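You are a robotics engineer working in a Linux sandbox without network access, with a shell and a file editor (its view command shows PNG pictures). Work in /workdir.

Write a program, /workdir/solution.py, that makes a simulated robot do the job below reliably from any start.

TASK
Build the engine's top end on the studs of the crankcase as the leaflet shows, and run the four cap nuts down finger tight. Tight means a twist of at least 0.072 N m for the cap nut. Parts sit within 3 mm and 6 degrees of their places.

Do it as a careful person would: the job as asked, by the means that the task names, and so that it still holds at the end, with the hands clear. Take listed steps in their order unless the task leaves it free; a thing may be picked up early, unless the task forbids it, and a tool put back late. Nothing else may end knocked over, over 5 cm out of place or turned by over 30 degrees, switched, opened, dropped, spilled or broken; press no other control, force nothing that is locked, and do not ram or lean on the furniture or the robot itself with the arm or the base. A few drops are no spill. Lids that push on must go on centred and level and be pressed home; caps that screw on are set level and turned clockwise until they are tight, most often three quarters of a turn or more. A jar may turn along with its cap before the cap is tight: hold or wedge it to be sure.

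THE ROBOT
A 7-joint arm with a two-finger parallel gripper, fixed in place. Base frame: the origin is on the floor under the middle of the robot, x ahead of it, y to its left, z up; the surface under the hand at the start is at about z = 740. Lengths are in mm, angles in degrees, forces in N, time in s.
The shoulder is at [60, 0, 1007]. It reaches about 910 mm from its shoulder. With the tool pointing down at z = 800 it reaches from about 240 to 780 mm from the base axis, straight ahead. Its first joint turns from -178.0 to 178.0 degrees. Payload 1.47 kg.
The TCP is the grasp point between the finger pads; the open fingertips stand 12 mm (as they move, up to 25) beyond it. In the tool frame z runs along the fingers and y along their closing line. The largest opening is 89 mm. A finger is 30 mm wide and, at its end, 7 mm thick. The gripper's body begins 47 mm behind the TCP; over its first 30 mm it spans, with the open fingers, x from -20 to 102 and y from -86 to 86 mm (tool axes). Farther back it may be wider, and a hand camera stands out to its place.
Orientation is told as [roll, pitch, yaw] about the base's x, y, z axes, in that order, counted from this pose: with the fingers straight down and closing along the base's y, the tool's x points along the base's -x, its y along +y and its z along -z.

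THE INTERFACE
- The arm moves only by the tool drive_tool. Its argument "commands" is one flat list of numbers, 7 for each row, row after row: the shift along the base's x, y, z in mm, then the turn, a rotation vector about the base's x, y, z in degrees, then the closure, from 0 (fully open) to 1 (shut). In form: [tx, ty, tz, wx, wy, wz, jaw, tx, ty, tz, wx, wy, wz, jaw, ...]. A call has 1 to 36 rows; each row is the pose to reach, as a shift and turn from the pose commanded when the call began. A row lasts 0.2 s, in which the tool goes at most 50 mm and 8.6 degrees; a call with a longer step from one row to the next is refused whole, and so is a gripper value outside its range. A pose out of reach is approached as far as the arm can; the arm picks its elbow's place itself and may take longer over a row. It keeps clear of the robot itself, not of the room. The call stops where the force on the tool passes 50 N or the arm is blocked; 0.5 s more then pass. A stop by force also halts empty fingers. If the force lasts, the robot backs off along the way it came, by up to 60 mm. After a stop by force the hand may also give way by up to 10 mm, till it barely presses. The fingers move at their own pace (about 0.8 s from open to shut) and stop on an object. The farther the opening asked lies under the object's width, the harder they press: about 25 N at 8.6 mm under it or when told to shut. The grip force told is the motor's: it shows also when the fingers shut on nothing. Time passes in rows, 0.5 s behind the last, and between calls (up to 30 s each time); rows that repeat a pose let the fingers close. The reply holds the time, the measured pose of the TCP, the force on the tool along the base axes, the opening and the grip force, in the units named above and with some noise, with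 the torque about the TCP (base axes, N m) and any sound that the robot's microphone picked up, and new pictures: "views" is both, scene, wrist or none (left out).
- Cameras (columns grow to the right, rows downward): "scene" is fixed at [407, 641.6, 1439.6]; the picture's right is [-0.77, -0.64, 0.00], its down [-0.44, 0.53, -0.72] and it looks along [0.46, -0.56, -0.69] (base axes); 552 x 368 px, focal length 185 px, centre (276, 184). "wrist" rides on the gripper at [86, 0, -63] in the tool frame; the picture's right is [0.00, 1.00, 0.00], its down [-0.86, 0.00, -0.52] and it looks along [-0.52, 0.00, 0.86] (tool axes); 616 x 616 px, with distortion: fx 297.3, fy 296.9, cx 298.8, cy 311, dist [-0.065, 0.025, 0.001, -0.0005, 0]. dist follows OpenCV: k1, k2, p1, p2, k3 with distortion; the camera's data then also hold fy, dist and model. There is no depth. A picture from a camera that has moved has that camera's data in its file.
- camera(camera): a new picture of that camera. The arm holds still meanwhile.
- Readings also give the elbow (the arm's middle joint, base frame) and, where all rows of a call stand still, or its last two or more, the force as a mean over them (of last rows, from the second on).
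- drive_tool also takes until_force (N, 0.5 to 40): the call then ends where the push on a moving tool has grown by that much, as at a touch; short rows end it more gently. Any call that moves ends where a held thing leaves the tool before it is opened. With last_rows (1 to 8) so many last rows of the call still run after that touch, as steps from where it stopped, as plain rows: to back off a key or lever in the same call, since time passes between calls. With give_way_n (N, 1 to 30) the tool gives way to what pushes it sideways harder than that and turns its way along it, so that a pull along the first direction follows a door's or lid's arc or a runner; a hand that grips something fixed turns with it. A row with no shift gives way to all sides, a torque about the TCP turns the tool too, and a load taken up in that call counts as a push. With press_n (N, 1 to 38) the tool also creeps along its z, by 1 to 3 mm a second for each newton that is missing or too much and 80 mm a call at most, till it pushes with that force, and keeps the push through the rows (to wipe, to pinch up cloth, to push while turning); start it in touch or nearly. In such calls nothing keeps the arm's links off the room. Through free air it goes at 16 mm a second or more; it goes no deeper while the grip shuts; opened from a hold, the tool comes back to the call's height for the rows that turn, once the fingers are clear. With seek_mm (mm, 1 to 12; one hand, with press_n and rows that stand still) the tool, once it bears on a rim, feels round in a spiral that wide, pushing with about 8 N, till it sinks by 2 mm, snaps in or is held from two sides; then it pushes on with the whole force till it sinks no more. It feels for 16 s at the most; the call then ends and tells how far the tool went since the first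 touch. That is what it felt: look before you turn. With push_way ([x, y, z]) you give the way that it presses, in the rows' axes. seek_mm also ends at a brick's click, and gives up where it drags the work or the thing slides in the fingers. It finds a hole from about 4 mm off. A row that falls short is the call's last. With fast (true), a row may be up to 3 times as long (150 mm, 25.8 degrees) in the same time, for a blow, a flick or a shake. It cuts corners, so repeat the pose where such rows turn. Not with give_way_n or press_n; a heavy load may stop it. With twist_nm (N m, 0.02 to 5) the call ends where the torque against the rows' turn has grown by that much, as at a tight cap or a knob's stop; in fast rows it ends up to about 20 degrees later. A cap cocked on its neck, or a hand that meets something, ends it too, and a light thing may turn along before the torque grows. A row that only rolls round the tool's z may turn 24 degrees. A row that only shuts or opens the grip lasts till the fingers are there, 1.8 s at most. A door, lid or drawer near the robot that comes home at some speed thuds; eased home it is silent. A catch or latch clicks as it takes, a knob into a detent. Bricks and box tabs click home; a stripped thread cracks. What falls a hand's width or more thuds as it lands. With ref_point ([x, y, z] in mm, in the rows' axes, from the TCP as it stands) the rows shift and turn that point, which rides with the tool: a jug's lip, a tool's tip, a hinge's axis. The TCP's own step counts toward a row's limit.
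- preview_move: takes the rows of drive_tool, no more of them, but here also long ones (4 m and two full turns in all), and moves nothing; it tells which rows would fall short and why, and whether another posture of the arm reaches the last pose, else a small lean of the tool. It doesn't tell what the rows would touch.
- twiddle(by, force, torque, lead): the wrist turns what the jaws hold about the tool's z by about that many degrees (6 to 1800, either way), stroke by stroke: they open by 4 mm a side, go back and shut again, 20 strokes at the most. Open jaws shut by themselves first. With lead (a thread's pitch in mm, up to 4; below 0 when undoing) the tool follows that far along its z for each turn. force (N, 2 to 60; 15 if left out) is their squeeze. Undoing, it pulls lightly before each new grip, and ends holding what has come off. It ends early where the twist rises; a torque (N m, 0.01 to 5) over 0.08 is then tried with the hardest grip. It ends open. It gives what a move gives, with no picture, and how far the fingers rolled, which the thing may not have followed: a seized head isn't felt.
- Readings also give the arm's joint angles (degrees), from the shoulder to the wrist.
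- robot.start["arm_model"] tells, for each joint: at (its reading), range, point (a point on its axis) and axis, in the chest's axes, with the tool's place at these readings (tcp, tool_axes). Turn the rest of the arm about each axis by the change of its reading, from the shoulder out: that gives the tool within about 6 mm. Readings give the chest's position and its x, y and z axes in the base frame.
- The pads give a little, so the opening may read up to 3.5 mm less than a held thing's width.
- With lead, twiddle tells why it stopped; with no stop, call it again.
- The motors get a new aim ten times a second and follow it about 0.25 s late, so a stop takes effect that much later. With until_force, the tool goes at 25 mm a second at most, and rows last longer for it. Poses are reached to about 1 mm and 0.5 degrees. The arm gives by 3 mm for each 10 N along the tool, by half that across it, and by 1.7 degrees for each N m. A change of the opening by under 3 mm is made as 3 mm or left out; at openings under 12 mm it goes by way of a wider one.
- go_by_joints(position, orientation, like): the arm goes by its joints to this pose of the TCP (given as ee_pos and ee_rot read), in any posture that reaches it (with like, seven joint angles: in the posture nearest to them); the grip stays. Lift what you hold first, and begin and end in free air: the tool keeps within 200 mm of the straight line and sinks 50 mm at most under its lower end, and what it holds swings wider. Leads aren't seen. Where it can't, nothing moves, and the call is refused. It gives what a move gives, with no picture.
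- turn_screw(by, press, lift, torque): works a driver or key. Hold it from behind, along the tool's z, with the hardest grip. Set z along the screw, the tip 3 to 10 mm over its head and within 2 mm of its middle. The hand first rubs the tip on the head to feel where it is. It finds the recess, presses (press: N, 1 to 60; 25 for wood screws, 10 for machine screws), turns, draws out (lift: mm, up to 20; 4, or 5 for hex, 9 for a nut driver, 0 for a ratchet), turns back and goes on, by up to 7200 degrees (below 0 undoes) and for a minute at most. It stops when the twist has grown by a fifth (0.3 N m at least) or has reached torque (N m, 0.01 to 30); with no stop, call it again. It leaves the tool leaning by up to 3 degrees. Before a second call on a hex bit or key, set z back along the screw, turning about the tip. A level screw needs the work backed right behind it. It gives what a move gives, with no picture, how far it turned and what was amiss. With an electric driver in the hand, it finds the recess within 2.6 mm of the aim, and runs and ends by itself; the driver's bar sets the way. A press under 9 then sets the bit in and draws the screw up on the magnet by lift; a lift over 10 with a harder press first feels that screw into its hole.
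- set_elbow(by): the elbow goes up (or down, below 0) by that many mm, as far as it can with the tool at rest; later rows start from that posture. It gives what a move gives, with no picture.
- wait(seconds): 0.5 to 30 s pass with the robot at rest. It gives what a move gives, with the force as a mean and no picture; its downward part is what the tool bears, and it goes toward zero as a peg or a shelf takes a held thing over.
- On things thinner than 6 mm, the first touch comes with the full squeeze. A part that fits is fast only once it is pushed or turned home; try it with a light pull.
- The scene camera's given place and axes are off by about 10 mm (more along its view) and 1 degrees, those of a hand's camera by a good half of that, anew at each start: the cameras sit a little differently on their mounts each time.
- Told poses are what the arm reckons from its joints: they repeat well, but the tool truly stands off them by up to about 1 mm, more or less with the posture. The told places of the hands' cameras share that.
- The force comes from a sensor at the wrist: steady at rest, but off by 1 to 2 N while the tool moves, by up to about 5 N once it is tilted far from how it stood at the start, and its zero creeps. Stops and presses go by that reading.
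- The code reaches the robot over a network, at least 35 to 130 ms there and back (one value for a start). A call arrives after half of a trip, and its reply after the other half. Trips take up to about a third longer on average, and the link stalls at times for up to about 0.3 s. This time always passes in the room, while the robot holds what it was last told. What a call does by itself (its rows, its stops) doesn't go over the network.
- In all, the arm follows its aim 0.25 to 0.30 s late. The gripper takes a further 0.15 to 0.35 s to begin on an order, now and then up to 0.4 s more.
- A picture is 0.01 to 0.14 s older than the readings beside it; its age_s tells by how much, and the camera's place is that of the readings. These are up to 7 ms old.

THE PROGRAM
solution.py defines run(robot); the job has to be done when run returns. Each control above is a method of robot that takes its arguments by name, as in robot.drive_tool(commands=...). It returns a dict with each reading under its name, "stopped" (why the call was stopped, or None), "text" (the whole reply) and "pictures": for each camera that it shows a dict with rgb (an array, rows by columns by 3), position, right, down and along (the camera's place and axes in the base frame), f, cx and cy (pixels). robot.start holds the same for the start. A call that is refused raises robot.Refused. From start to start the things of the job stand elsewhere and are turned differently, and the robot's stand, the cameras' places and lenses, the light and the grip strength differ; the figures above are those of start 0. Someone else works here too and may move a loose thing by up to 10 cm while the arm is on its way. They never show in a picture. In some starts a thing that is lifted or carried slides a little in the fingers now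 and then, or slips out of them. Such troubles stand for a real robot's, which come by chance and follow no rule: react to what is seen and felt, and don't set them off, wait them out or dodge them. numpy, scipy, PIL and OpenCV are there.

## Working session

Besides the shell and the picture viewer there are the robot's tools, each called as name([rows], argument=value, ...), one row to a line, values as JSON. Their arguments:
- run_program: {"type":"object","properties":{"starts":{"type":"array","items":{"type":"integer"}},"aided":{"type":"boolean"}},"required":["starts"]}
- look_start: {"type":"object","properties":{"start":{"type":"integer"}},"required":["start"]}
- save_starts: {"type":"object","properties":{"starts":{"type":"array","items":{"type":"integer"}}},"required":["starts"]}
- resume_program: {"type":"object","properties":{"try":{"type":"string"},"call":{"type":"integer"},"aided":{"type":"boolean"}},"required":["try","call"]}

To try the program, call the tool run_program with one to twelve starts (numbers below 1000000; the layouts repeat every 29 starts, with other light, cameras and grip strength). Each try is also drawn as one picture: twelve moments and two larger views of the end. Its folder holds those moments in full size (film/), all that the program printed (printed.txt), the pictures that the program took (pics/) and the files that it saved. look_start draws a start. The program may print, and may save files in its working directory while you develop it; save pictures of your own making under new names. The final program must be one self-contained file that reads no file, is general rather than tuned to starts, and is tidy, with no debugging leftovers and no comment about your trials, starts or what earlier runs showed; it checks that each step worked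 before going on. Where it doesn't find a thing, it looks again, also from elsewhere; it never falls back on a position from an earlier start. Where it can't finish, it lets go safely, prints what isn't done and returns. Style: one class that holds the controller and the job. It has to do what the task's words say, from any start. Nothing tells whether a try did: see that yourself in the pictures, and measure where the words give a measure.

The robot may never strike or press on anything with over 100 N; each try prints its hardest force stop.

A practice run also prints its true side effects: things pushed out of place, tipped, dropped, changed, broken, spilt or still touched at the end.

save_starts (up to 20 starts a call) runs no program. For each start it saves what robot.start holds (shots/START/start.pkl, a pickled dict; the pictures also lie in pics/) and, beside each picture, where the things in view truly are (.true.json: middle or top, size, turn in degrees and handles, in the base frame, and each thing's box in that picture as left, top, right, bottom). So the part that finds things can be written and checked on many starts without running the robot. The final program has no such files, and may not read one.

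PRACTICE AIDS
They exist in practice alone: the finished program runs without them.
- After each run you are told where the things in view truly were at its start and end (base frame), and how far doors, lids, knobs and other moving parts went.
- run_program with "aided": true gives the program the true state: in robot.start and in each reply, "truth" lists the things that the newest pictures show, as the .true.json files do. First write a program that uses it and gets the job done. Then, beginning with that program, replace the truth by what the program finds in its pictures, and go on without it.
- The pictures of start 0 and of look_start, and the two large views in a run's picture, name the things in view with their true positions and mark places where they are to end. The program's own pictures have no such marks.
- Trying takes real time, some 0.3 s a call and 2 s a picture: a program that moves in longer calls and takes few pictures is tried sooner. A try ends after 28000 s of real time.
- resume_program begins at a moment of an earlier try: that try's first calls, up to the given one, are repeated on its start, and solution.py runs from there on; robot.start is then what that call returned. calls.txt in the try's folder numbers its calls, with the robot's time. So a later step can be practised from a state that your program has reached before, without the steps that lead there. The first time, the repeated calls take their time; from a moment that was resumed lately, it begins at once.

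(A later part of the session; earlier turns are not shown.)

```bash
cd /workdir && cat src/80_job.py src/55_travel.py src/20_motion.py
```

```text
    # ------------------------------------------------------------------ the job

    def loose(self):
        return [thing for thing in self.things if thing not in self.built and thing.part not in FIXTURES]

    def select(self, part, seat):
        """The thing of a kind that is easiest to bring to a seat; first of all one that is on the engine."""
        things = [thing for thing in self.loose() if thing.part is part]
        if not things:
            raise Mishap(f"no {part.name} is in sight")

        def trouble(thing):
            grasp = self.choose(thing, seat)
            return not self.on_engine(thing), grasp.cost - 3 * thing.relaid if grasp else np.inf

        return min(things, key=trouble) if len(things) > 1 else things[0]

    def riders(self, thing):
        """The loose things that lie on a gasket."""
        def rides(other):
            cloud = carry(inverse(thing.pose) @ other.pose, bulk(other.part))
            over = (np.abs(cloud[:, 0] + 12.4) < 53) & (np.abs(cloud[:, 1]) < 39)
            return other.part.profile is not None and over.any() and cloud[:, 2].mean() > -1

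        return [other for other in self.loose() if thing.part.tint and rides(other)]

    def hindrance(self, thing, seat, spared):
        """The loose thing that keeps the hand from another, if there is one."""
        near = sorted((other for other in self.loose() if other not in spared and gap(thing.pose, other.pose)[0] < 200),
                      key=lambda other: gap(thing.pose, other.pose)[0])
        if near and self.choose(thing, seat, near):
            return next(other for count, other in enumerate(near, 1) if self.choose(thing, seat, near[:count]))
        return None

    def move(self, thing, seat=None, spared=()):
        """One move toward bringing a thing onto a seat or, with none, to a free place. True if it was put on the seat."""
        if not self.stays_put(thing):
            self.locate(thing)
        riders, spared = self.riders(thing), (thing, *spared)
        grasp = None if riders else self.choose(thing, seat)
        if self.tucked(thing) and not (grasp and grasp.cost < AWKWARD) and (plan := self.rolling(thing)):
            self.roll_out(thing, *plan)
        elif grasp:
            self.take(thing, grasp)
            if grasp.seats and self.put_on(seat):
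                return True
            self.put_down()
        elif other := riders[0] if riders else self.hindrance(thing, seat, spared):
            self.move(other, None, spared)
        else:
            self.drag(thing)
        return False

    def shut_in(self, thing):
        """Whether the stack will make a thing hard to get at by the time that it is needed."""
        if self.tucked(thing):
            return True
        turn = max(index for index, (part, _) in enumerate(STACK) if part is thing.part)
        stack = [Record(part=part, pose=self.engine @ seat) for part, seat in STACK[:turn] if part in CASTINGS]
        if not stack or thing.relaid or gap(thing.pose, self.engine)[0] > 400:
            return False
        present, costs = self.things, []
        for standing in ([], stack):
            self.things = [other for other in present if other.part in FIXTURES] + standing
            grasp = self.choose(thing, None if thing.part.profile is not None else self.engine @ STACK[turn][1])
            costs.append(grasp.cost if grasp else np.inf)
        self.things = present
        return costs[1] >= costs[0] + 3

    def tidy(self):
        """Moves a thing that would be shut in; True if there is none."""
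        thing = next(filter(self.shut_in, self.loose()), None)
        if thing:
            self.move(thing)
        return thing is None

    def missing(self, part):
        return sum(kind is part for kind, _ in STACK) - sum(thing.part is part for thing in self.things)

    def advance(self, part, seat):
        """Moves one thing: a part onto its seat, or what must be moved first. True once the part sits."""
        if self.strayed is part and self.missing(part) and (frame := self.examine(part, seat)) is not None:
            self.things.append(Record(part=part, pose=frame, relaid=0))
        self.strayed = None
        thing = self.select(part, seat)
        if part is NUT and np.linalg.norm(thing.pose[:2, 3] - seat[:2, 3]) < 3 and self.on_engine(thing):
            self.tighten(thing, seat)
        elif not self.sits(thing, seat):
            stuck = part.profile is None and self.on_engine(thing)
            if not (stuck and self.coax(thing, seat) or self.move(thing, seat)):
                return False
        frame = self.examine(part, seat)
        if frame is None:
            self.things.remove(thing)
            self.strayed = part
            raise Mishap(f"the {part.name} is not seen on its seat")
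        thing.pose = frame
        if not self.sits(thing, seat):
            print(f"the {part.name} has stuck over its seat; trying again")
            return False
        thing.pose = seat
        self.built.append(thing)
        return True

    def free_hand(self):
        if self.held and not self.glide(shifted(self.aim, 12 * UP), 3, until_force=20):
            self.let_go(self.tool @ self.held.grip)
        self.rise()
        if self.held:
            self.put_down()

    def recover(self):
        """Gets the hand free and empty, and looks everything over again."""
        self.free_hand()
        views = self.scan()
        self.take_stock(views)
        if any(self.missing(part) for part, _ in STACK):
            self.take_stock(views + self.scan_engine())

    def persist(self, step, remedy, tries):
        """Repeats a step until it returns True, with the remedy after each mishap."""
        upset = None
        for _ in range(tries):
            try:
                if upset:
                    remedy()
                upset = None
                if step():
                    return
            except SETBACKS as mishap:
                upset = mishap
                print(f"{mishap}; trying again")
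        raise Mishap(str(upset or "the part does not come to sit"))

    def install(self, part, seat):
        self.unreached.clear()
        self.persist(lambda: self.advance(part, seat), self.recover, 14)

    def recheck_nuts(self):
        """Goes over the nuts once more, as each may have been eased by those that came after it."""
        for nut in self.built[-4:]:
            seat = nut.pose
            self.persist(lambda: self.tighten(nut, seat) or True, self.free_hand, 3)

    def work(self):
        try:
            self.persist(self.survey, lambda: None, 3)
            try:
                self.persist(self.tidy, self.recover, 14)
            except Mishap:
                self.recover()
            for part, seat in STACK:
                self.install(part, self.engine @ seat)
            self.recheck_nuts()
            print("The top end is built and its four cap nuts are tight.")
        except Exception as trouble:
            left = ", ".join(part.name for part, _ in STACK[len(self.built):])
            print(f"Stopped: {trouble}. " + (f"Not fitted: {left}." if left else "The cap nuts are not all checked."))
            if self.engine is not None:
                self.withdraw()

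    def withdraw(self):
        """Leaves the hand empty and clear; a thing that has no better place is set down right under it."""
        with contextlib.suppress(*SETBACKS):
            self.free_hand()
        with contextlib.suppress(*SETBACKS):
            if self.held:
                self.sink(self.bench + 20, 5)
                self.let_go(self.tool @ self.held.grip)


def run(robot):
    cv2.setNumThreads(1)
    TopEndBuilder(robot).work()

    # ------------------------------------------------------------------ getting about

    def ascent(self, tool, joints, height, spare=0.7):
        """Steps from a pose up toward a height over the bench, drawn sideways only as far as the reach demands."""
        way = [Record(tool=tool, joints=joints, drawn=False)]
        outward = unit((tool[:3, 3] - self.shoulder) * (1, 1, 0))
        while (last := way[-1]).tool[2, 3] < self.bench + height:
            for pull in (0, -6, -12, 8, -20, -30, 20):
                tool = shifted(last.tool, 25 * UP + pull * outward)
                if (joints := self.posture(tool, last.joints, spare)) is not None:
                    way.append(Record(tool=tool, joints=joints, drawn=last.drawn or pull != 0))
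                    break
            else:
                break
        return way

    def crossing(self, start, end):
        """Steps from one posture to another, with all joints turning evenly."""
        errors = [step.tool @ inverse(self.forward(step.joints)[0]) for step in (start, end)]

        def step_at(part):
            joints = start.joints + part * (end.joints - start.joints)
            return Record(tool=blend(*errors, part) @ self.forward(joints)[0], joints=joints)

        probes = [step_at(part).tool for part in np.linspace(0, 1, 9)]
        count = int(8 * np.max([np.divide(gap(a, b), (30, 7)) for a, b in zip(probes, probes[1:])])) + 1
        return [step_at(part) for part in np.linspace(0, 1, count + 1)]

    def skyline(self):
        """The chart to travel by: a part may have been put anywhere since it was last seen."""
        return [np.maximum(layer, self.bench + TALLEST) for layer in self.chart()]

    def clears(self, skyline, tool, joints, least=15):
        load = carry(self.held.grip, bulk(self.held.thing.part)) if self.held else None
        return self.leeway(skyline, tool, self.width, 3, joints, load) >= least

    def route(self, goal):
        """The legs of the lowest clear way to a pose: up, across and down."""
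        skyline = self.skyline()
        ways = [self.ascent(self.aim, self.joints, CEILING, 0), self.ascent(goal, self.joints_for(goal), CEILING)]
        for height in np.arange(max(self.aim[2, 3], goal[2, 3]), max(way[-1].tool[2, 3] for way in ways) + 25, 25):
            up, down = (way[:1 + sum(step.tool[2, 3] < height - 1 for step in way)] for way in ways)
            across = self.crossing(up[-1], down[-1])
            if all(self.clears(skyline, step.tool, step.joints) for step in across):
                return up, across, down[::-1]
        raise Mishap("there is no clear way for the arm")

    def travel(self, goal):
        for attempt in range(3):
            if attempt == 2 or self.joints[5] < 0:
                self.untangle()
            up, across, down = self.route(goal)
            if all(self.follow([step.tool for step in leg[1:]]) for leg in (up, across)):
                self.raise_elbow(down[0].joints)
                if self.joints[5] > 0 and self.follow([step.tool for step in down[1:]]):
                    return
            if self.reply["stopped"]:
                break
        self.unreached.append(goal)
        raise Mishap(f"the arm did not get where it was sent: {self.reply['stopped'] or 'it fell short'}")

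    def untangle(self):
        """Goes high up and takes the arm's usual posture."""
        if abs(self.joints[6]) > 170:
            self.glide(self.aim @ flat(0, 0, 0, -15 * np.sign(self.joints[6])), 15)
        self.follow([step.tool for step in self.ascent(self.aim, self.joints, CEILING, 0)[1:]])
        side = np.clip(heading(self.aim[:3, 3] - self.shoulder), -100, 100)
        goal = pose(self.shoulder * (1, 1, 0) + 450 * bearing(side) + (self.bench + CEILING) * UP, attitude(side))
        if self.clears(self.skyline(), shifted(self.aim, -50 * UP), self.joints):
            self.swing(goal, self.joints_for(goal))

    def raise_elbow(self, joints):
        """Brings the arm back to the planned posture, if its elbow has strayed on the way."""
        stray = self.forward(joints)[1][3] - self.forward(self.joints)[1][3]
        if np.linalg.norm(stray) < 30:
            return
        skyline = self.skyline()
        way = self.crossing(Record(tool=self.aim, joints=self.joints), Record(tool=self.aim, joints=joints))
        free = all(self.clears(skyline, step.tool, step.joints, 0)
                   and np.linalg.norm((step.tool[:3, 3] - self.shoulder)[:2]) > 290 for step in way)
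        if not (free and self.swing(self.aim, joints)) and stray[2] > 10:
            with contextlib.suppress(Mishap):
                self.call("set_elbow", by=float(stray[2]))

    def rise(self):
        """Goes up till the hand and its load are clear of everything."""
        fingers = carry(self.aim, hand_points(round(self.width))[0])
        if min(self.drum_gap(fingers + lift * UP) for lift in (10, 20, 30)) < 2:
            self.glide(self.aim @ pose(-SLANT_IN * UP), 5, until_force=20)
        skyline, path = self.skyline(), []
        for step in self.ascent(self.aim, self.joints, CEILING, 0):
            path.append(step.tool)
            if self.clears(skyline, step.tool, step.joints):
                break
        return len(path) < 2 or self.glide(path[1], 8) and self.follow(path[2:])

    def approach(self, goal):
        """Travels to the first clear place over a pose; returns the steps down from there."""
        skyline, path = self.skyline(), []
        for step in self.ascent(goal, self.joints_for(goal), CEILING):
            path.append(step.tool)
            if len(path) > 1 and self.clears(skyline, step.tool, step.joints):
                break
        self.travel(path[-1])
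        return path[-2::-1]

    def lower_by_steps(self, path):
        """Goes down, feeling for anything in the way."""
        if not self.follow(path, until_force=7):
            raise Mishap("something is in the hand's way down")
        self.settle(self.aim)

    def close_in(self, goal):
        """The last, slow step down; returns how far the tool stayed off."""
        if self.glide(goal, 5, until_force=6):
            self.settle(goal)
        return gap(self.tool, goal)[0]

    # ------------------------------------------------------------------ kinematics

    def forward(self, joints):
        """The tool's pose, and each joint's point and axis."""
        rotation, shift, points, axes = np.eye(3), np.zeros(3), [], []
        for point, axis, angle in zip(self.arm.points, self.arm.axes, joints - self.arm.at):
            points.append(rotation @ point + shift)
            axes.append(rotation @ axis)
            rotation = rotation @ spin(axis * angle)
            shift = points[-1] - rotation @ point
        return pose(shift, rotation) @ self.arm.tool, np.array(points), np.array(axes)

    def solve(self, goal, seed=None):
        """Elbow-up joint angles for a tool pose, or None."""
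        wrist = carry(goal, (0, 0, -247)) - self.shoulder
        if np.linalg.norm(wrist) > 722:
            return None
        if seed is None:
            azimuth = heading(wrist)
            seed = [azimuth, 10, 0, 100, 0, 80, wrap(azimuth - heading(goal[:3, 1]) - 90)]
        joints = np.array(seed, float)
        ease = np.array([1, 1, 0.05, 1, 1, 1, 1])
        for _ in range(25):
            tool, points, axes = self.forward(joints)
            error = np.r_[(goal[:3, 3] - tool[:3, 3]) / 300, np.radians(turn_of(goal @ inverse(tool)))]
            if np.abs(error).max() < 1e-3:
                break
            jacobian = np.vstack([np.cross(axes, tool[:3, 3] - points).T / 300, axes.T]) * ease
            step = ease * (jacobian.T @ np.linalg.solve(jacobian @ jacobian.T + 2e-4 * np.eye(6), error))
            joints += np.degrees(step * min(1.0, 0.5 / np.abs(step).max()))
        else:
            return None
        return joints

    def joints_for(self, goal):
        if (joints := self.solve(goal)) is None:
            raise Mishap("a place is out of the arm's reach")
        return joints

    def posture(self, goal, seed=None, spare=1.0):
        """Joint angles for a pose that keep so much of the usual reserve from their limits, or None."""
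        joints = self.solve(goal, seed)
        if joints is None or not spare:
            return joints
        low, high = (self.arm.limits + spare * JOINT_RESERVE * (1, -1)).T
        return joints if np.all((low < joints) & (joints < high)) and joints[5] > 12 * spare else None

    @staticmethod
    def strain(joints):
        """How near the wrist is to turning over, as a cost."""
        return max(12 + 0.6 * max(abs(joints[4]) - 30, 0) - joints[5], 0) / 10

    def at_ease(self, tool):
        """Whether the arm is neither folded up nor wrung at a pose."""
        joints = self.posture(tool)
        return joints is not None and joints[3] < 140 and abs(joints[4]) < 85

    def barred(self, tool):
        """Whether the arm has lately failed to get to a pose much like this one."""
        return any(np.linalg.norm(tool[:2, 3] - other[:2, 3]) < 60 and gap(tool, other)[1] < 20 for other in self.unreached)

    # ------------------------------------------------------------------ moving

    def read(self, reply):
        rotation = Rotation.from_euler("xyz", reply["ee_rot"], degrees=True).as_matrix()
        self.tool = pose(reply["ee_pos"], rotation @ TOOL_DOWN)
        self.joints = np.array(reply["joint angles"], float)
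        self.force = np.array(reply.get("mean force", reply["wrist_force"]), float)
        self.width = reply["gripper_width"]
        self.reply = reply
        return reply

    def call(self, control, **arguments):
        try:
            return self.read(getattr(self.robot, control)(**arguments))
        except self.robot.Refused as refusal:
            self.aim = self.tool
            raise Mishap(f"a move was refused: {refusal}") from None

    def drive(self, rows, **options):
        return self.call("drive_tool", commands=[float(value) for row in rows for value in (*row, self.jaw)], **options)

    def pause(self, rows=1, **options):
        return self.drive(np.zeros((rows, 6)), **options)

    def swing(self, goal, joints):
        """Goes to a pose by the joints; False if the robot finds no way there."""
        angles = Rotation.from_matrix(goal[:3, :3] @ TOOL_DOWN).as_euler("xyz", degrees=True)
        try:
            self.call("go_by_joints", position=goal[:3, 3].tolist(), orientation=angles.tolist(), like=joints.tolist())
        except Mishap:
            return False
        self.aim = self.tool if self.reply["stopped"] else goal
        self.check_hold()
        return True

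    def follow(self, path, **options):
        """Drives through poses, one to a row; False if it stopped or fell short."""
        for start in range(0, len(path), 22):
            poses = path[start:start + 22]
            rows = [np.r_[goal[:3, 3] - self.aim[:3, 3], turn_of(goal @ inverse(self.aim))] for goal in poses]
            stopped = self.drive(rows, **options)["stopped"]
            arrived = not stopped and np.all(np.less(gap(self.tool, poses[-1]), (6, 3)))
            self.aim = poses[-1] if arrived else self.tool
            self.check_hold()
            if not arrived:
                return False
        return True

    def glide(self, goal, pace=30.0, **options):
        """A straight move of `pace` mm a row at the most."""
        length, angle = gap(self.aim, goal)
        count = int(max(length / pace, angle / min(7.5, pace / 3))) + 1
        return self.follow([blend(self.aim, goal, part / count) for part in range(1, count + 1)], **options)

    def settle(self, goal, pace=30.0):
        """A straight move through free air, corrected for what the arm gives under its load."""
        for _ in range(4):
            if not self.glide(goal, pace):
                return False
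            length, angle = gap(self.tool, goal)
            if length < 0.6 and angle < 0.35:
                break
            self.aim = blend(self.aim, self.tool, 1.0 if length > 1.3 else 0.5)
        return length < 2

    def set_width(self, width):
        self.jaw = float(np.clip(1 - width / FULL_OPEN, 0, 1))
        self.pause()
        self.pause(2)

    def check_hold(self):
        if self.held and (self.width < self.held.least or "left" in (self.reply["stopped"] or "")):
            self.strayed, self.held = self.held.thing.part, None
            self.fallen.add(self.strayed)
            raise Mishap(f"the {self.strayed.name} has left the fingers")
```

```bash
cd /workdir && cat src/00_head.py; cat off.py; cat /tmp/v1.py
```

```text
"""Builds an engine's top end on the studs of its crankcase.

Lengths are in mm and angles in degrees. A pose is a 4 x 4 matrix. A part's frame
has its origin on the cylinder's axis in its top face, x away from the chain
tunnel and z up; the engine's frame is the same, on the crankcase's deck.
"""
import contextlib
import functools
import heapq
import itertools
import re

import cv2
import numpy as np
from scipy import fft, ndimage
from scipy.optimize import least_squares
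from scipy.spatial.transform import Rotation

UP = np.array([0.0, 0.0, 1.0])
TOOL_DOWN = np.diag([-1.0, 1.0, -1.0])
ON_ITS_SIDE = np.array([[0.0, 0.0, 1.0], [0.0, 1.0, 0.0], [-1.0, 0.0, 0.0]])
FULL_OPEN = 88.8
CAMERA_PITCH = 31.2
SHADE_STEPS = np.float32(4000)
BENCH_SHADE = np.sqrt(np.float32([88, 100, 80]))


class Mishap(Exception):
    """A step didn't go as planned; it may be tried again."""


SETBACKS = (Mishap, ValueError, cv2.error)


class Record:
    """A bundle of named values that equals only itself."""

    def __init__(self, **values):
        self.__dict__.update(values)


def unit(v):
    v = np.asarray(v, float)
    return v / np.maximum(np.linalg.norm(v, axis=-1, keepdims=True), 1e-9)


def spin(vector):
    """Rotation matrix of a rotation vector."""
    return cv2.Rodrigues(np.radians(np.asarray(vector, float)))[0]


def turn_of(matrix):
    """Rotation vector of a rotation matrix."""
    return Rotation.from_matrix(matrix[:3, :3]).as_rotvec(degrees=True)


def pose(position=(0, 0, 0), rotation=None):
    result = np.eye(4)
    result[:3, 3] = position
    if rotation is not None:
        result[:3, :3] = rotation
    return result


def flat(x, y, z, yaw=0.0):
    return pose((x, y, z), spin((0, 0, yaw)))


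def inverse(frame):
    return pose(-frame[:3, :3].T @ frame[:3, 3], frame[:3, :3].T)


def carry(frame, points):
    return np.asarray(points, float) @ frame[:3, :3].T + frame[:3, 3]


def shifted(frame, shift):
    return pose(frame[:3, 3] + shift, frame[:3, :3])


def gap(a, b):
    """Distance and angle between two poses."""
    return np.linalg.norm(b[:3, 3] - a[:3, 3]), np.linalg.norm(turn_of(b @ inverse(a)))


def blend(a, b, part):
    return pose(a[:3, 3] + part * (b[:3, 3] - a[:3, 3]), spin(part * turn_of(b @ inverse(a))) @ a[:3, :3])


def heading(vector):
    return np.degrees(np.arctan2(vector[1], vector[0]))


def bearing(angle):
    return np.array([np.cos(np.radians(angle)), np.sin(np.radians(angle)), 0.0])


def wrap(angle):
    return (angle + 180.0) % 360.0 - 180.0


def angle_between(a, b):
    return np.degrees(np.arccos(np.clip(unit(a) @ unit(b), -1, 1)))


def attitude(side, lean=0.0, roll=0.0):
    """Tool axes with the camera toward the heading `side` and the hand leaning that way."""
    return spin((0, 0, side + 180)) @ spin((0, -lean, 0)) @ spin((roll, 0, 0)) @ TOOL_DOWN


def tip_reach(width):
    """How far the fingertips stand beyond the TCP; they move on an arc."""
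    swing = 35.5 - (FULL_OPEN - width) / 2
    return np.sqrt(55.0 ** 2 - swing ** 2) - 30.0


def first(entry):
    return entry[0]


def climb(rate, values, moves, steps):
    """Raises rate(values) by trying each move at each step size; returns the rate and the values."""
    best = rate(values)
    for step in steps:
        for move in itertools.chain(*zip(moves, -moves)):
            while (score := rate(values + step * move)) > best:
                values, best = values + step * move, score
    return best, values


def disc(radius):
    x, y = np.mgrid[-int(radius):int(radius) + 1, -int(radius):int(radius) + 1]
    return (np.hypot(x, y) <= radius + 0.25).astype(np.uint8)


def peaks(score, radius, least):
    """Indices of the local maxima above a level, the highest first."""
    score = score.astype(np.float32)
    tops = np.argwhere((score > least) & (score >= cv2.dilate(score, disc(radius))))
    return [tuple(top) for top in tops[np.argsort(-score[tuple(tops.T)])]]


def light_of(shades):
    """Logarithm of the brightness. Shades are the square roots of red, green and blue."""
    return 2 * np.log(shades.mean(-1))


def tint_of(shades):
    """Logarithms of red over green and of green over blue."""
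    return -2 * np.diff(np.log(shades), axis=-1)


def brass_of(shades):
    red, yellow = np.moveaxis(tint_of(shades), -1, 0)
    return np.clip((yellow - np.maximum(np.abs(red), 0.2) - 0.15) / 0.2, 0, 1)


def steel_of(shades):
    red, yellow = np.moveaxis(tint_of(shades), -1, 0)
    grey = 0.18 - np.maximum(np.abs(red - 0.05) - 0.02, np.abs(yellow - 0.04))
    return np.clip(np.minimum(red - 0.5 * yellow + 0.14, grey) / 0.08, 0, 1)


def casting_of(shades):
    """Grey or black, even in the glow of the wood; neither green nor brightly warm."""
    red, yellow = np.moveaxis(tint_of(shades), -1, 0)
    return np.clip(np.minimum(red - 0.5 * yellow + 0.15, 0.26 - red * shades.mean(-1) / 10) / 0.08, 0, 1)


def circling(radius):
    """Rows that go round three times in a circle that grows and shrinks again, and rock about the vertical."""
    phase = np.linspace(0, 6 * np.pi, 34)
    rows = np.zeros((len(phase), 6))
    rows[:, [0, 1, 5]] = np.sin(np.outer(phase, (1, 1, 1.4)) + (0, np.pi / 2, 0))
    return radius * np.abs(np.sin(phase / 6))[:, None] ** 0.5 * rows


def lying(frame):
    return abs(frame[2, 2]) < 0.7


def corners(low, high):
    return np.array(list(itertools.product(*zip(low, high))), float)


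def hand_pieces(width):
    """The hand as hexahedra in the tool frame: four corners at each of two levels."""
    def prism(x0, y0, z0, x1, y1, z1):
        return np.array([[x, y, z] for xs, ys, z in ((x0, y0, z0), (x1, y1, z1))
                         for x in xs for y in ys], float)

    tip, half = tip_reach(width), width / 2
    finger = [prism((-15, 15), (half, half + 7), tip, (-15, 15), (half, half + 7), tip - 15),
              prism((-16, 16), (half, half + 10), tip - 15, (-16, 16), (half, half + 11), tip - 38),
              prism((-16, 16), (half + 2, half + 20), tip - 38, (-16, 16), (half + 2, half + 30), tip - 55),
              prism((-8, 8), (half + 5, half + 36), tip - 55, (-8, 8), (25, half + 42), tip - 80)]
    body = [prism((-20, 29), (-49, 49), -47, (-38, 38), (-45, 45), -150),
            prism((-58, -20), (-17, 17), -77, (-58, -20), (-17, 17), -116),
            prism((80, 100), (-20, 20), -52, (72, 110), (-20, 20), -75),
            prism((60, 110), (-20, 20), -75, (30, 90), (-20, 20), -115)]
    return finger + [piece * (1, -1, 1) for piece in finger] + body


@functools.cache
def hand_points(width, fineness=1):
    """Points on the fingers and on the rest of the hand, close enough that no stud fits between them."""
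    def skin(piece, spacing):
        piece = piece.reshape(2, 2, 2, 3)
        counts = [int(np.linalg.norm(np.diff(piece, axis=axis), axis=-1).max() / spacing) + 2 for axis in range(3)]
        a, b, c = (np.linspace((1, 0), (0, 1), count) for count in counts)
        outer = np.pad(np.zeros(np.subtract(counts, 2), bool), 1, constant_values=True)
        return np.einsum("ai,bj,ck,ijkn->abcn", a, b, c, piece)[outer]

    pieces = hand_pieces(width)
    return [np.asfortranarray(np.vstack([skin(piece, spacing / fineness) for piece in group]), np.float32)
            for group, spacing in ((pieces[:8], 4.5), (pieces[8:], 7))]

import pickle,glob,sys,time,importlib
from lib import *
import lib
def _setarea(s,k,v):
    object.__setattr__(s,k,v)
    if k=='area' and v is not None: object.__setattr__(s,'to_cells',shifted(inverse(v),(*AREA,740.)))
TopEndBuilder.__setattr__=_setarea
def mkview(b,rgb,**k):
    v=b.develop(b.expose(rgb,**k)); v.rgb=rgb; return v
np.set_printoptions(precision=2,suppress=True,linewidth=200)
from mont import mont
def load(n):
    f=sorted(glob.glob('/workdir/runs/*_start%d/survey.pk'%n))[-1]
    D=pickle.load(open(f,'rb'))
    class R: start=D['start']; Refused=RuntimeError
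    b=TopEndBuilder(R); b.mount=D['mount']; b.told_axes=D['told_axes']; b.V=D['V']; b.TR=D['TR']; b.E=D['E']; b.m0=D['m0']
    b.V=[mkview(b,v.rgb,lens=v.lens,dist=v.dist,told=v.told,tool=v.tool,width=v.width) for v in b.V]
    b.balance_colours(b.V[4:])
    return b
def have(): return sorted({int(f.split('start')[1].split('/')[0]) for f in glob.glob('/workdir/runs/*/survey.pk')})
def save(name,rgb): cv2.imwrite('/workdir/v/'+name+'.png',np.ascontiguousarray(rgb[:,:,::-1]))
def tile(ims,cols):
    ims=list(ims)
    h=max(i.shape[0] for i in ims); w=max(i.shape[1] for i in ims)
    ims=[np.pad(i,((0,h-i.shape[0]),(0,w-i.shape[1]),(0,0))) for i in ims]
    while len(ims)%cols: ims.append(np.zeros_like(ims[0]))
    return np.vstack([np.hstack(ims[k:k+cols]) for k in range(0,len(ims),cols)])
def oldview(b,f):
    D=pickle.load(open(f,'rb')); p=D['pic']
    told=Rotation.from_matrix(np.array([p['right'],p['down'],p['along']]).T).as_matrix()
    tool=pose(D['ee_pos'],Rotation.from_euler('xyz',D['ee_rot'],degrees=True).as_matrix()@TOOL_DOWN)
    lens=np.array([[p['f'],0,p['cx']],[0,p['fy'],p['cy']],[0,0,1]])
    return b.develop(Record(rgb=np.ascontiguousarray(p['rgb']),lens=lens,dist=np.array(p['dist'],float),told=pose(tool[:3,3],told),tool=tool,width=D['width']))
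def rect(b,v,F,hx,hy,step=.2,grid=10):
    P=b.lattice(F,hx,hy,step); im=b.sample(v.rgb,b.project(v,P),cv2.INTER_CUBIC).copy()
    if grid:
        for x in np.arange(-(hx//grid)*grid,hx,grid):
            for y in np.arange(-(hy//grid)*grid,hy,grid): cv2.circle(im,(int(round((x+hx)/step)),int(round((y+hy)/step))),2 if x or y else 4,(0,255,255),-1)
    return im[::-1]
def draw(b,v,P,im=None,col=(255,0,255),sc=1):
    im=cv2.resize(v.rgb,None,fx=sc,fy=sc,interpolation=cv2.INTER_CUBIC) if im is None else im
    for p in b.project(v,P):
        cv2.circle(im,tuple(np.round(((p+.5)*sc-.5)*16).astype(int).tolist()),12,col,-1,cv2.LINE_AA,4)
    return im
NAMES={'base gasket':(BASE_GASKET,12.4),'fire ring gasket':(FIRE_GASKET,12.4),'cover gasket':(COVER_GASKET,12.4),'new cylinder barrel':(BARREL,7.9),'new cylinder head':(HEAD,7.9),'finned cam cover':(COVER,12.4)}
def truepose(t):
    return flat(*t['centre'][:2],t['foot_top_z'][1],t['yaw'])@pose((NAMES[t['name']][1],0,0))
class Plot:
    def __init__(s,x0,x1,y0,y1,w=500,h=400,g=.2):
        s.r=(x0,x1,y0,y1); s.im=np.full((h,w,3),255,np.uint8); s.w,s.h=w,h
        for x in np.arange(np.ceil(x0/g)*g,x1,g): a=s.p(x,y0); cv2.line(s.im,(a[0],0),(a[0],h),(220,)*3); cv2.putText(s.im,'%.1f'%x,(a[0],h-3),0,.35,(0,0,0))
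        for y in np.arange(np.ceil(y0/g)*g,y1,g): a=s.p(x0,y); cv2.line(s.im,(0,a[1]),(w,a[1]),(220,)*3); cv2.putText(s.im,'%.1f'%y,(0,a[1]),0,.35,(0,0,0))
    def p(s,x,y): x0,x1,y0,y1=s.r; return int((x-x0)/(x1-x0)*s.w),int((y1-y)/(y1-y0)*s.h)
    def dots(s,X,Y,c):
        for x,y in zip(X,Y): cv2.circle(s.im,s.p(x,y),1,c,-1)
PARTS={'base gasket':BASE_GASKET,'fire ring gasket':FIRE_GASKET,'cover gasket':COVER_GASKET,'new cylinder barrel':BARREL,'new cylinder head':HEAD,'finned cam cover':COVER,'hollow dowel':DOWEL,'cap nut':NUT,'new camshaft':CAMSHAFT,'dowel block':BLOCK,'gasket rest':RACK}
def truecentre(b,t):
    if t.part.profile is not None: return b.middle(t.part,t.pose)
    off={BARREL.name:7.9,HEAD.name:7.9,BLOCK.name:0,RACK.name:0}.get(t.part.name,12.4)
    return carry(t.pose,(-off,0,-t.part.height/2))
def compare(b,t,TR):
    c=truecentre(b,t); T=[q for q in TR if PARTS.get(q['name']) is t.part]
    if not T: return None,None
    q=min(T,key=lambda q:np.linalg.norm(q['centre']-c)); return c-q['centre'],q
BY={p.name:p for p in list(PARTS.values())+[CRANKCASE,DRUMS]}
def run(name):
    d=sorted(glob.glob('/workdir/runs/%s'%name))[-1]
    D=pickle.load(open(d+'/meta.pk','rb'))
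    class R: start=D['start']; Refused=RuntimeError
    b=TopEndBuilder(R); b.mount,b.told_axes,b.area,b.engine=D['mount'],D['told_axes'],D['area'],D['engine']; b.M=D['meta']; b.dir=d
    for m,f in zip(b.M,sorted(glob.glob(d+'/pics/*_wrist.png'),key=lambda f:int(f.split('/')[-1].split('_')[0]))[1:]): m['file']=f
    b.ground,b.bench_top=pickle.load(open(d+'/ground.pk','rb'))
    b.balance_colours([getview(b,m) for m in b.M[:12]])
    return b
def getview(b,m):
    f=m['file']
    v=mkview(b,np.ascontiguousarray(cv2.imread(f)[:,:,::-1]),lens=m['lens'],dist=m['dist'],told=m['told'],tool=m['tool'],width=m['width']); v.n=m['n']; return v
def state(b,m):
    b.things=[Record(part=BY[k],pose=p,relaid=0) for k,p,_ in m['things']]; b.built=[t for t,(_,_,x) in zip(b.things,m['things']) if x]
    b.built=[t for t in b.built if t.part is not CRANKCASE]
    if not any(t.part is DRUMS for t in b.things): b.things.append(Record(part=DRUMS,pose=b.engine))
    b.drums=[t for t in b.things if t.part is DRUMS][0]
    b.tool=b.aim=m['tool']; b.joints=m['joints']; b.width=m['width']
def crop(b,v,P,half=40,size=300):
    c=b.project(v,np.asarray(P,float)); st=v.lens[0,0]/carry(inverse(v.eye),P)[2]*2*half/size
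    px=c+st*(np.moveaxis(np.mgrid[:size,:size][::-1],0,-1)-size/2)
    im=b.sample(v.rgb,px,cv2.INTER_CUBIC).copy()
    def dots(Q,col=(255,0,255)):
        for p in (b.project(v,Q)-c)/st+size/2: cv2.circle(im,tuple(np.round(p*16).astype(int).tolist()),10,col,-1,cv2.LINE_AA,4)
    return im,dots
import sys; sys.path.insert(0,'/workdir')
from off import *
b=run('062_start258')
L=[m for m in b.M if m['tag'] in('locate','confirm') and m['info'][0]=='cap nut' and np.linalg.norm(carry(inverse(b.area),m['info'][1][:3,3])[:2]-(12,-80))<45]
print([m['n'] for m in L])
ims=[]
P=carry(b.area,(18,-76,8))
for m in L[:2]+L[4:6]+L[14:18]+L[-14:-6]:
    v=getview(b,m); im,dots=crop(b,v,P,45,310); cv2.putText(im,str(m['n']),(5,20),0,.6,(255,255,0),2); ims.append(im)
save('a',tile(ims,4))
state(b,L[0])
for t in b.things:
    if t.part in (NUT,BLOCK): print(t.part.name,carry(inverse(b.area),b.middle(t.part,t.pose)),b.area[:3,:3].T@t.pose[:3,2],heading(b.area[:3,:3].T@t.pose[:3,0]))
```

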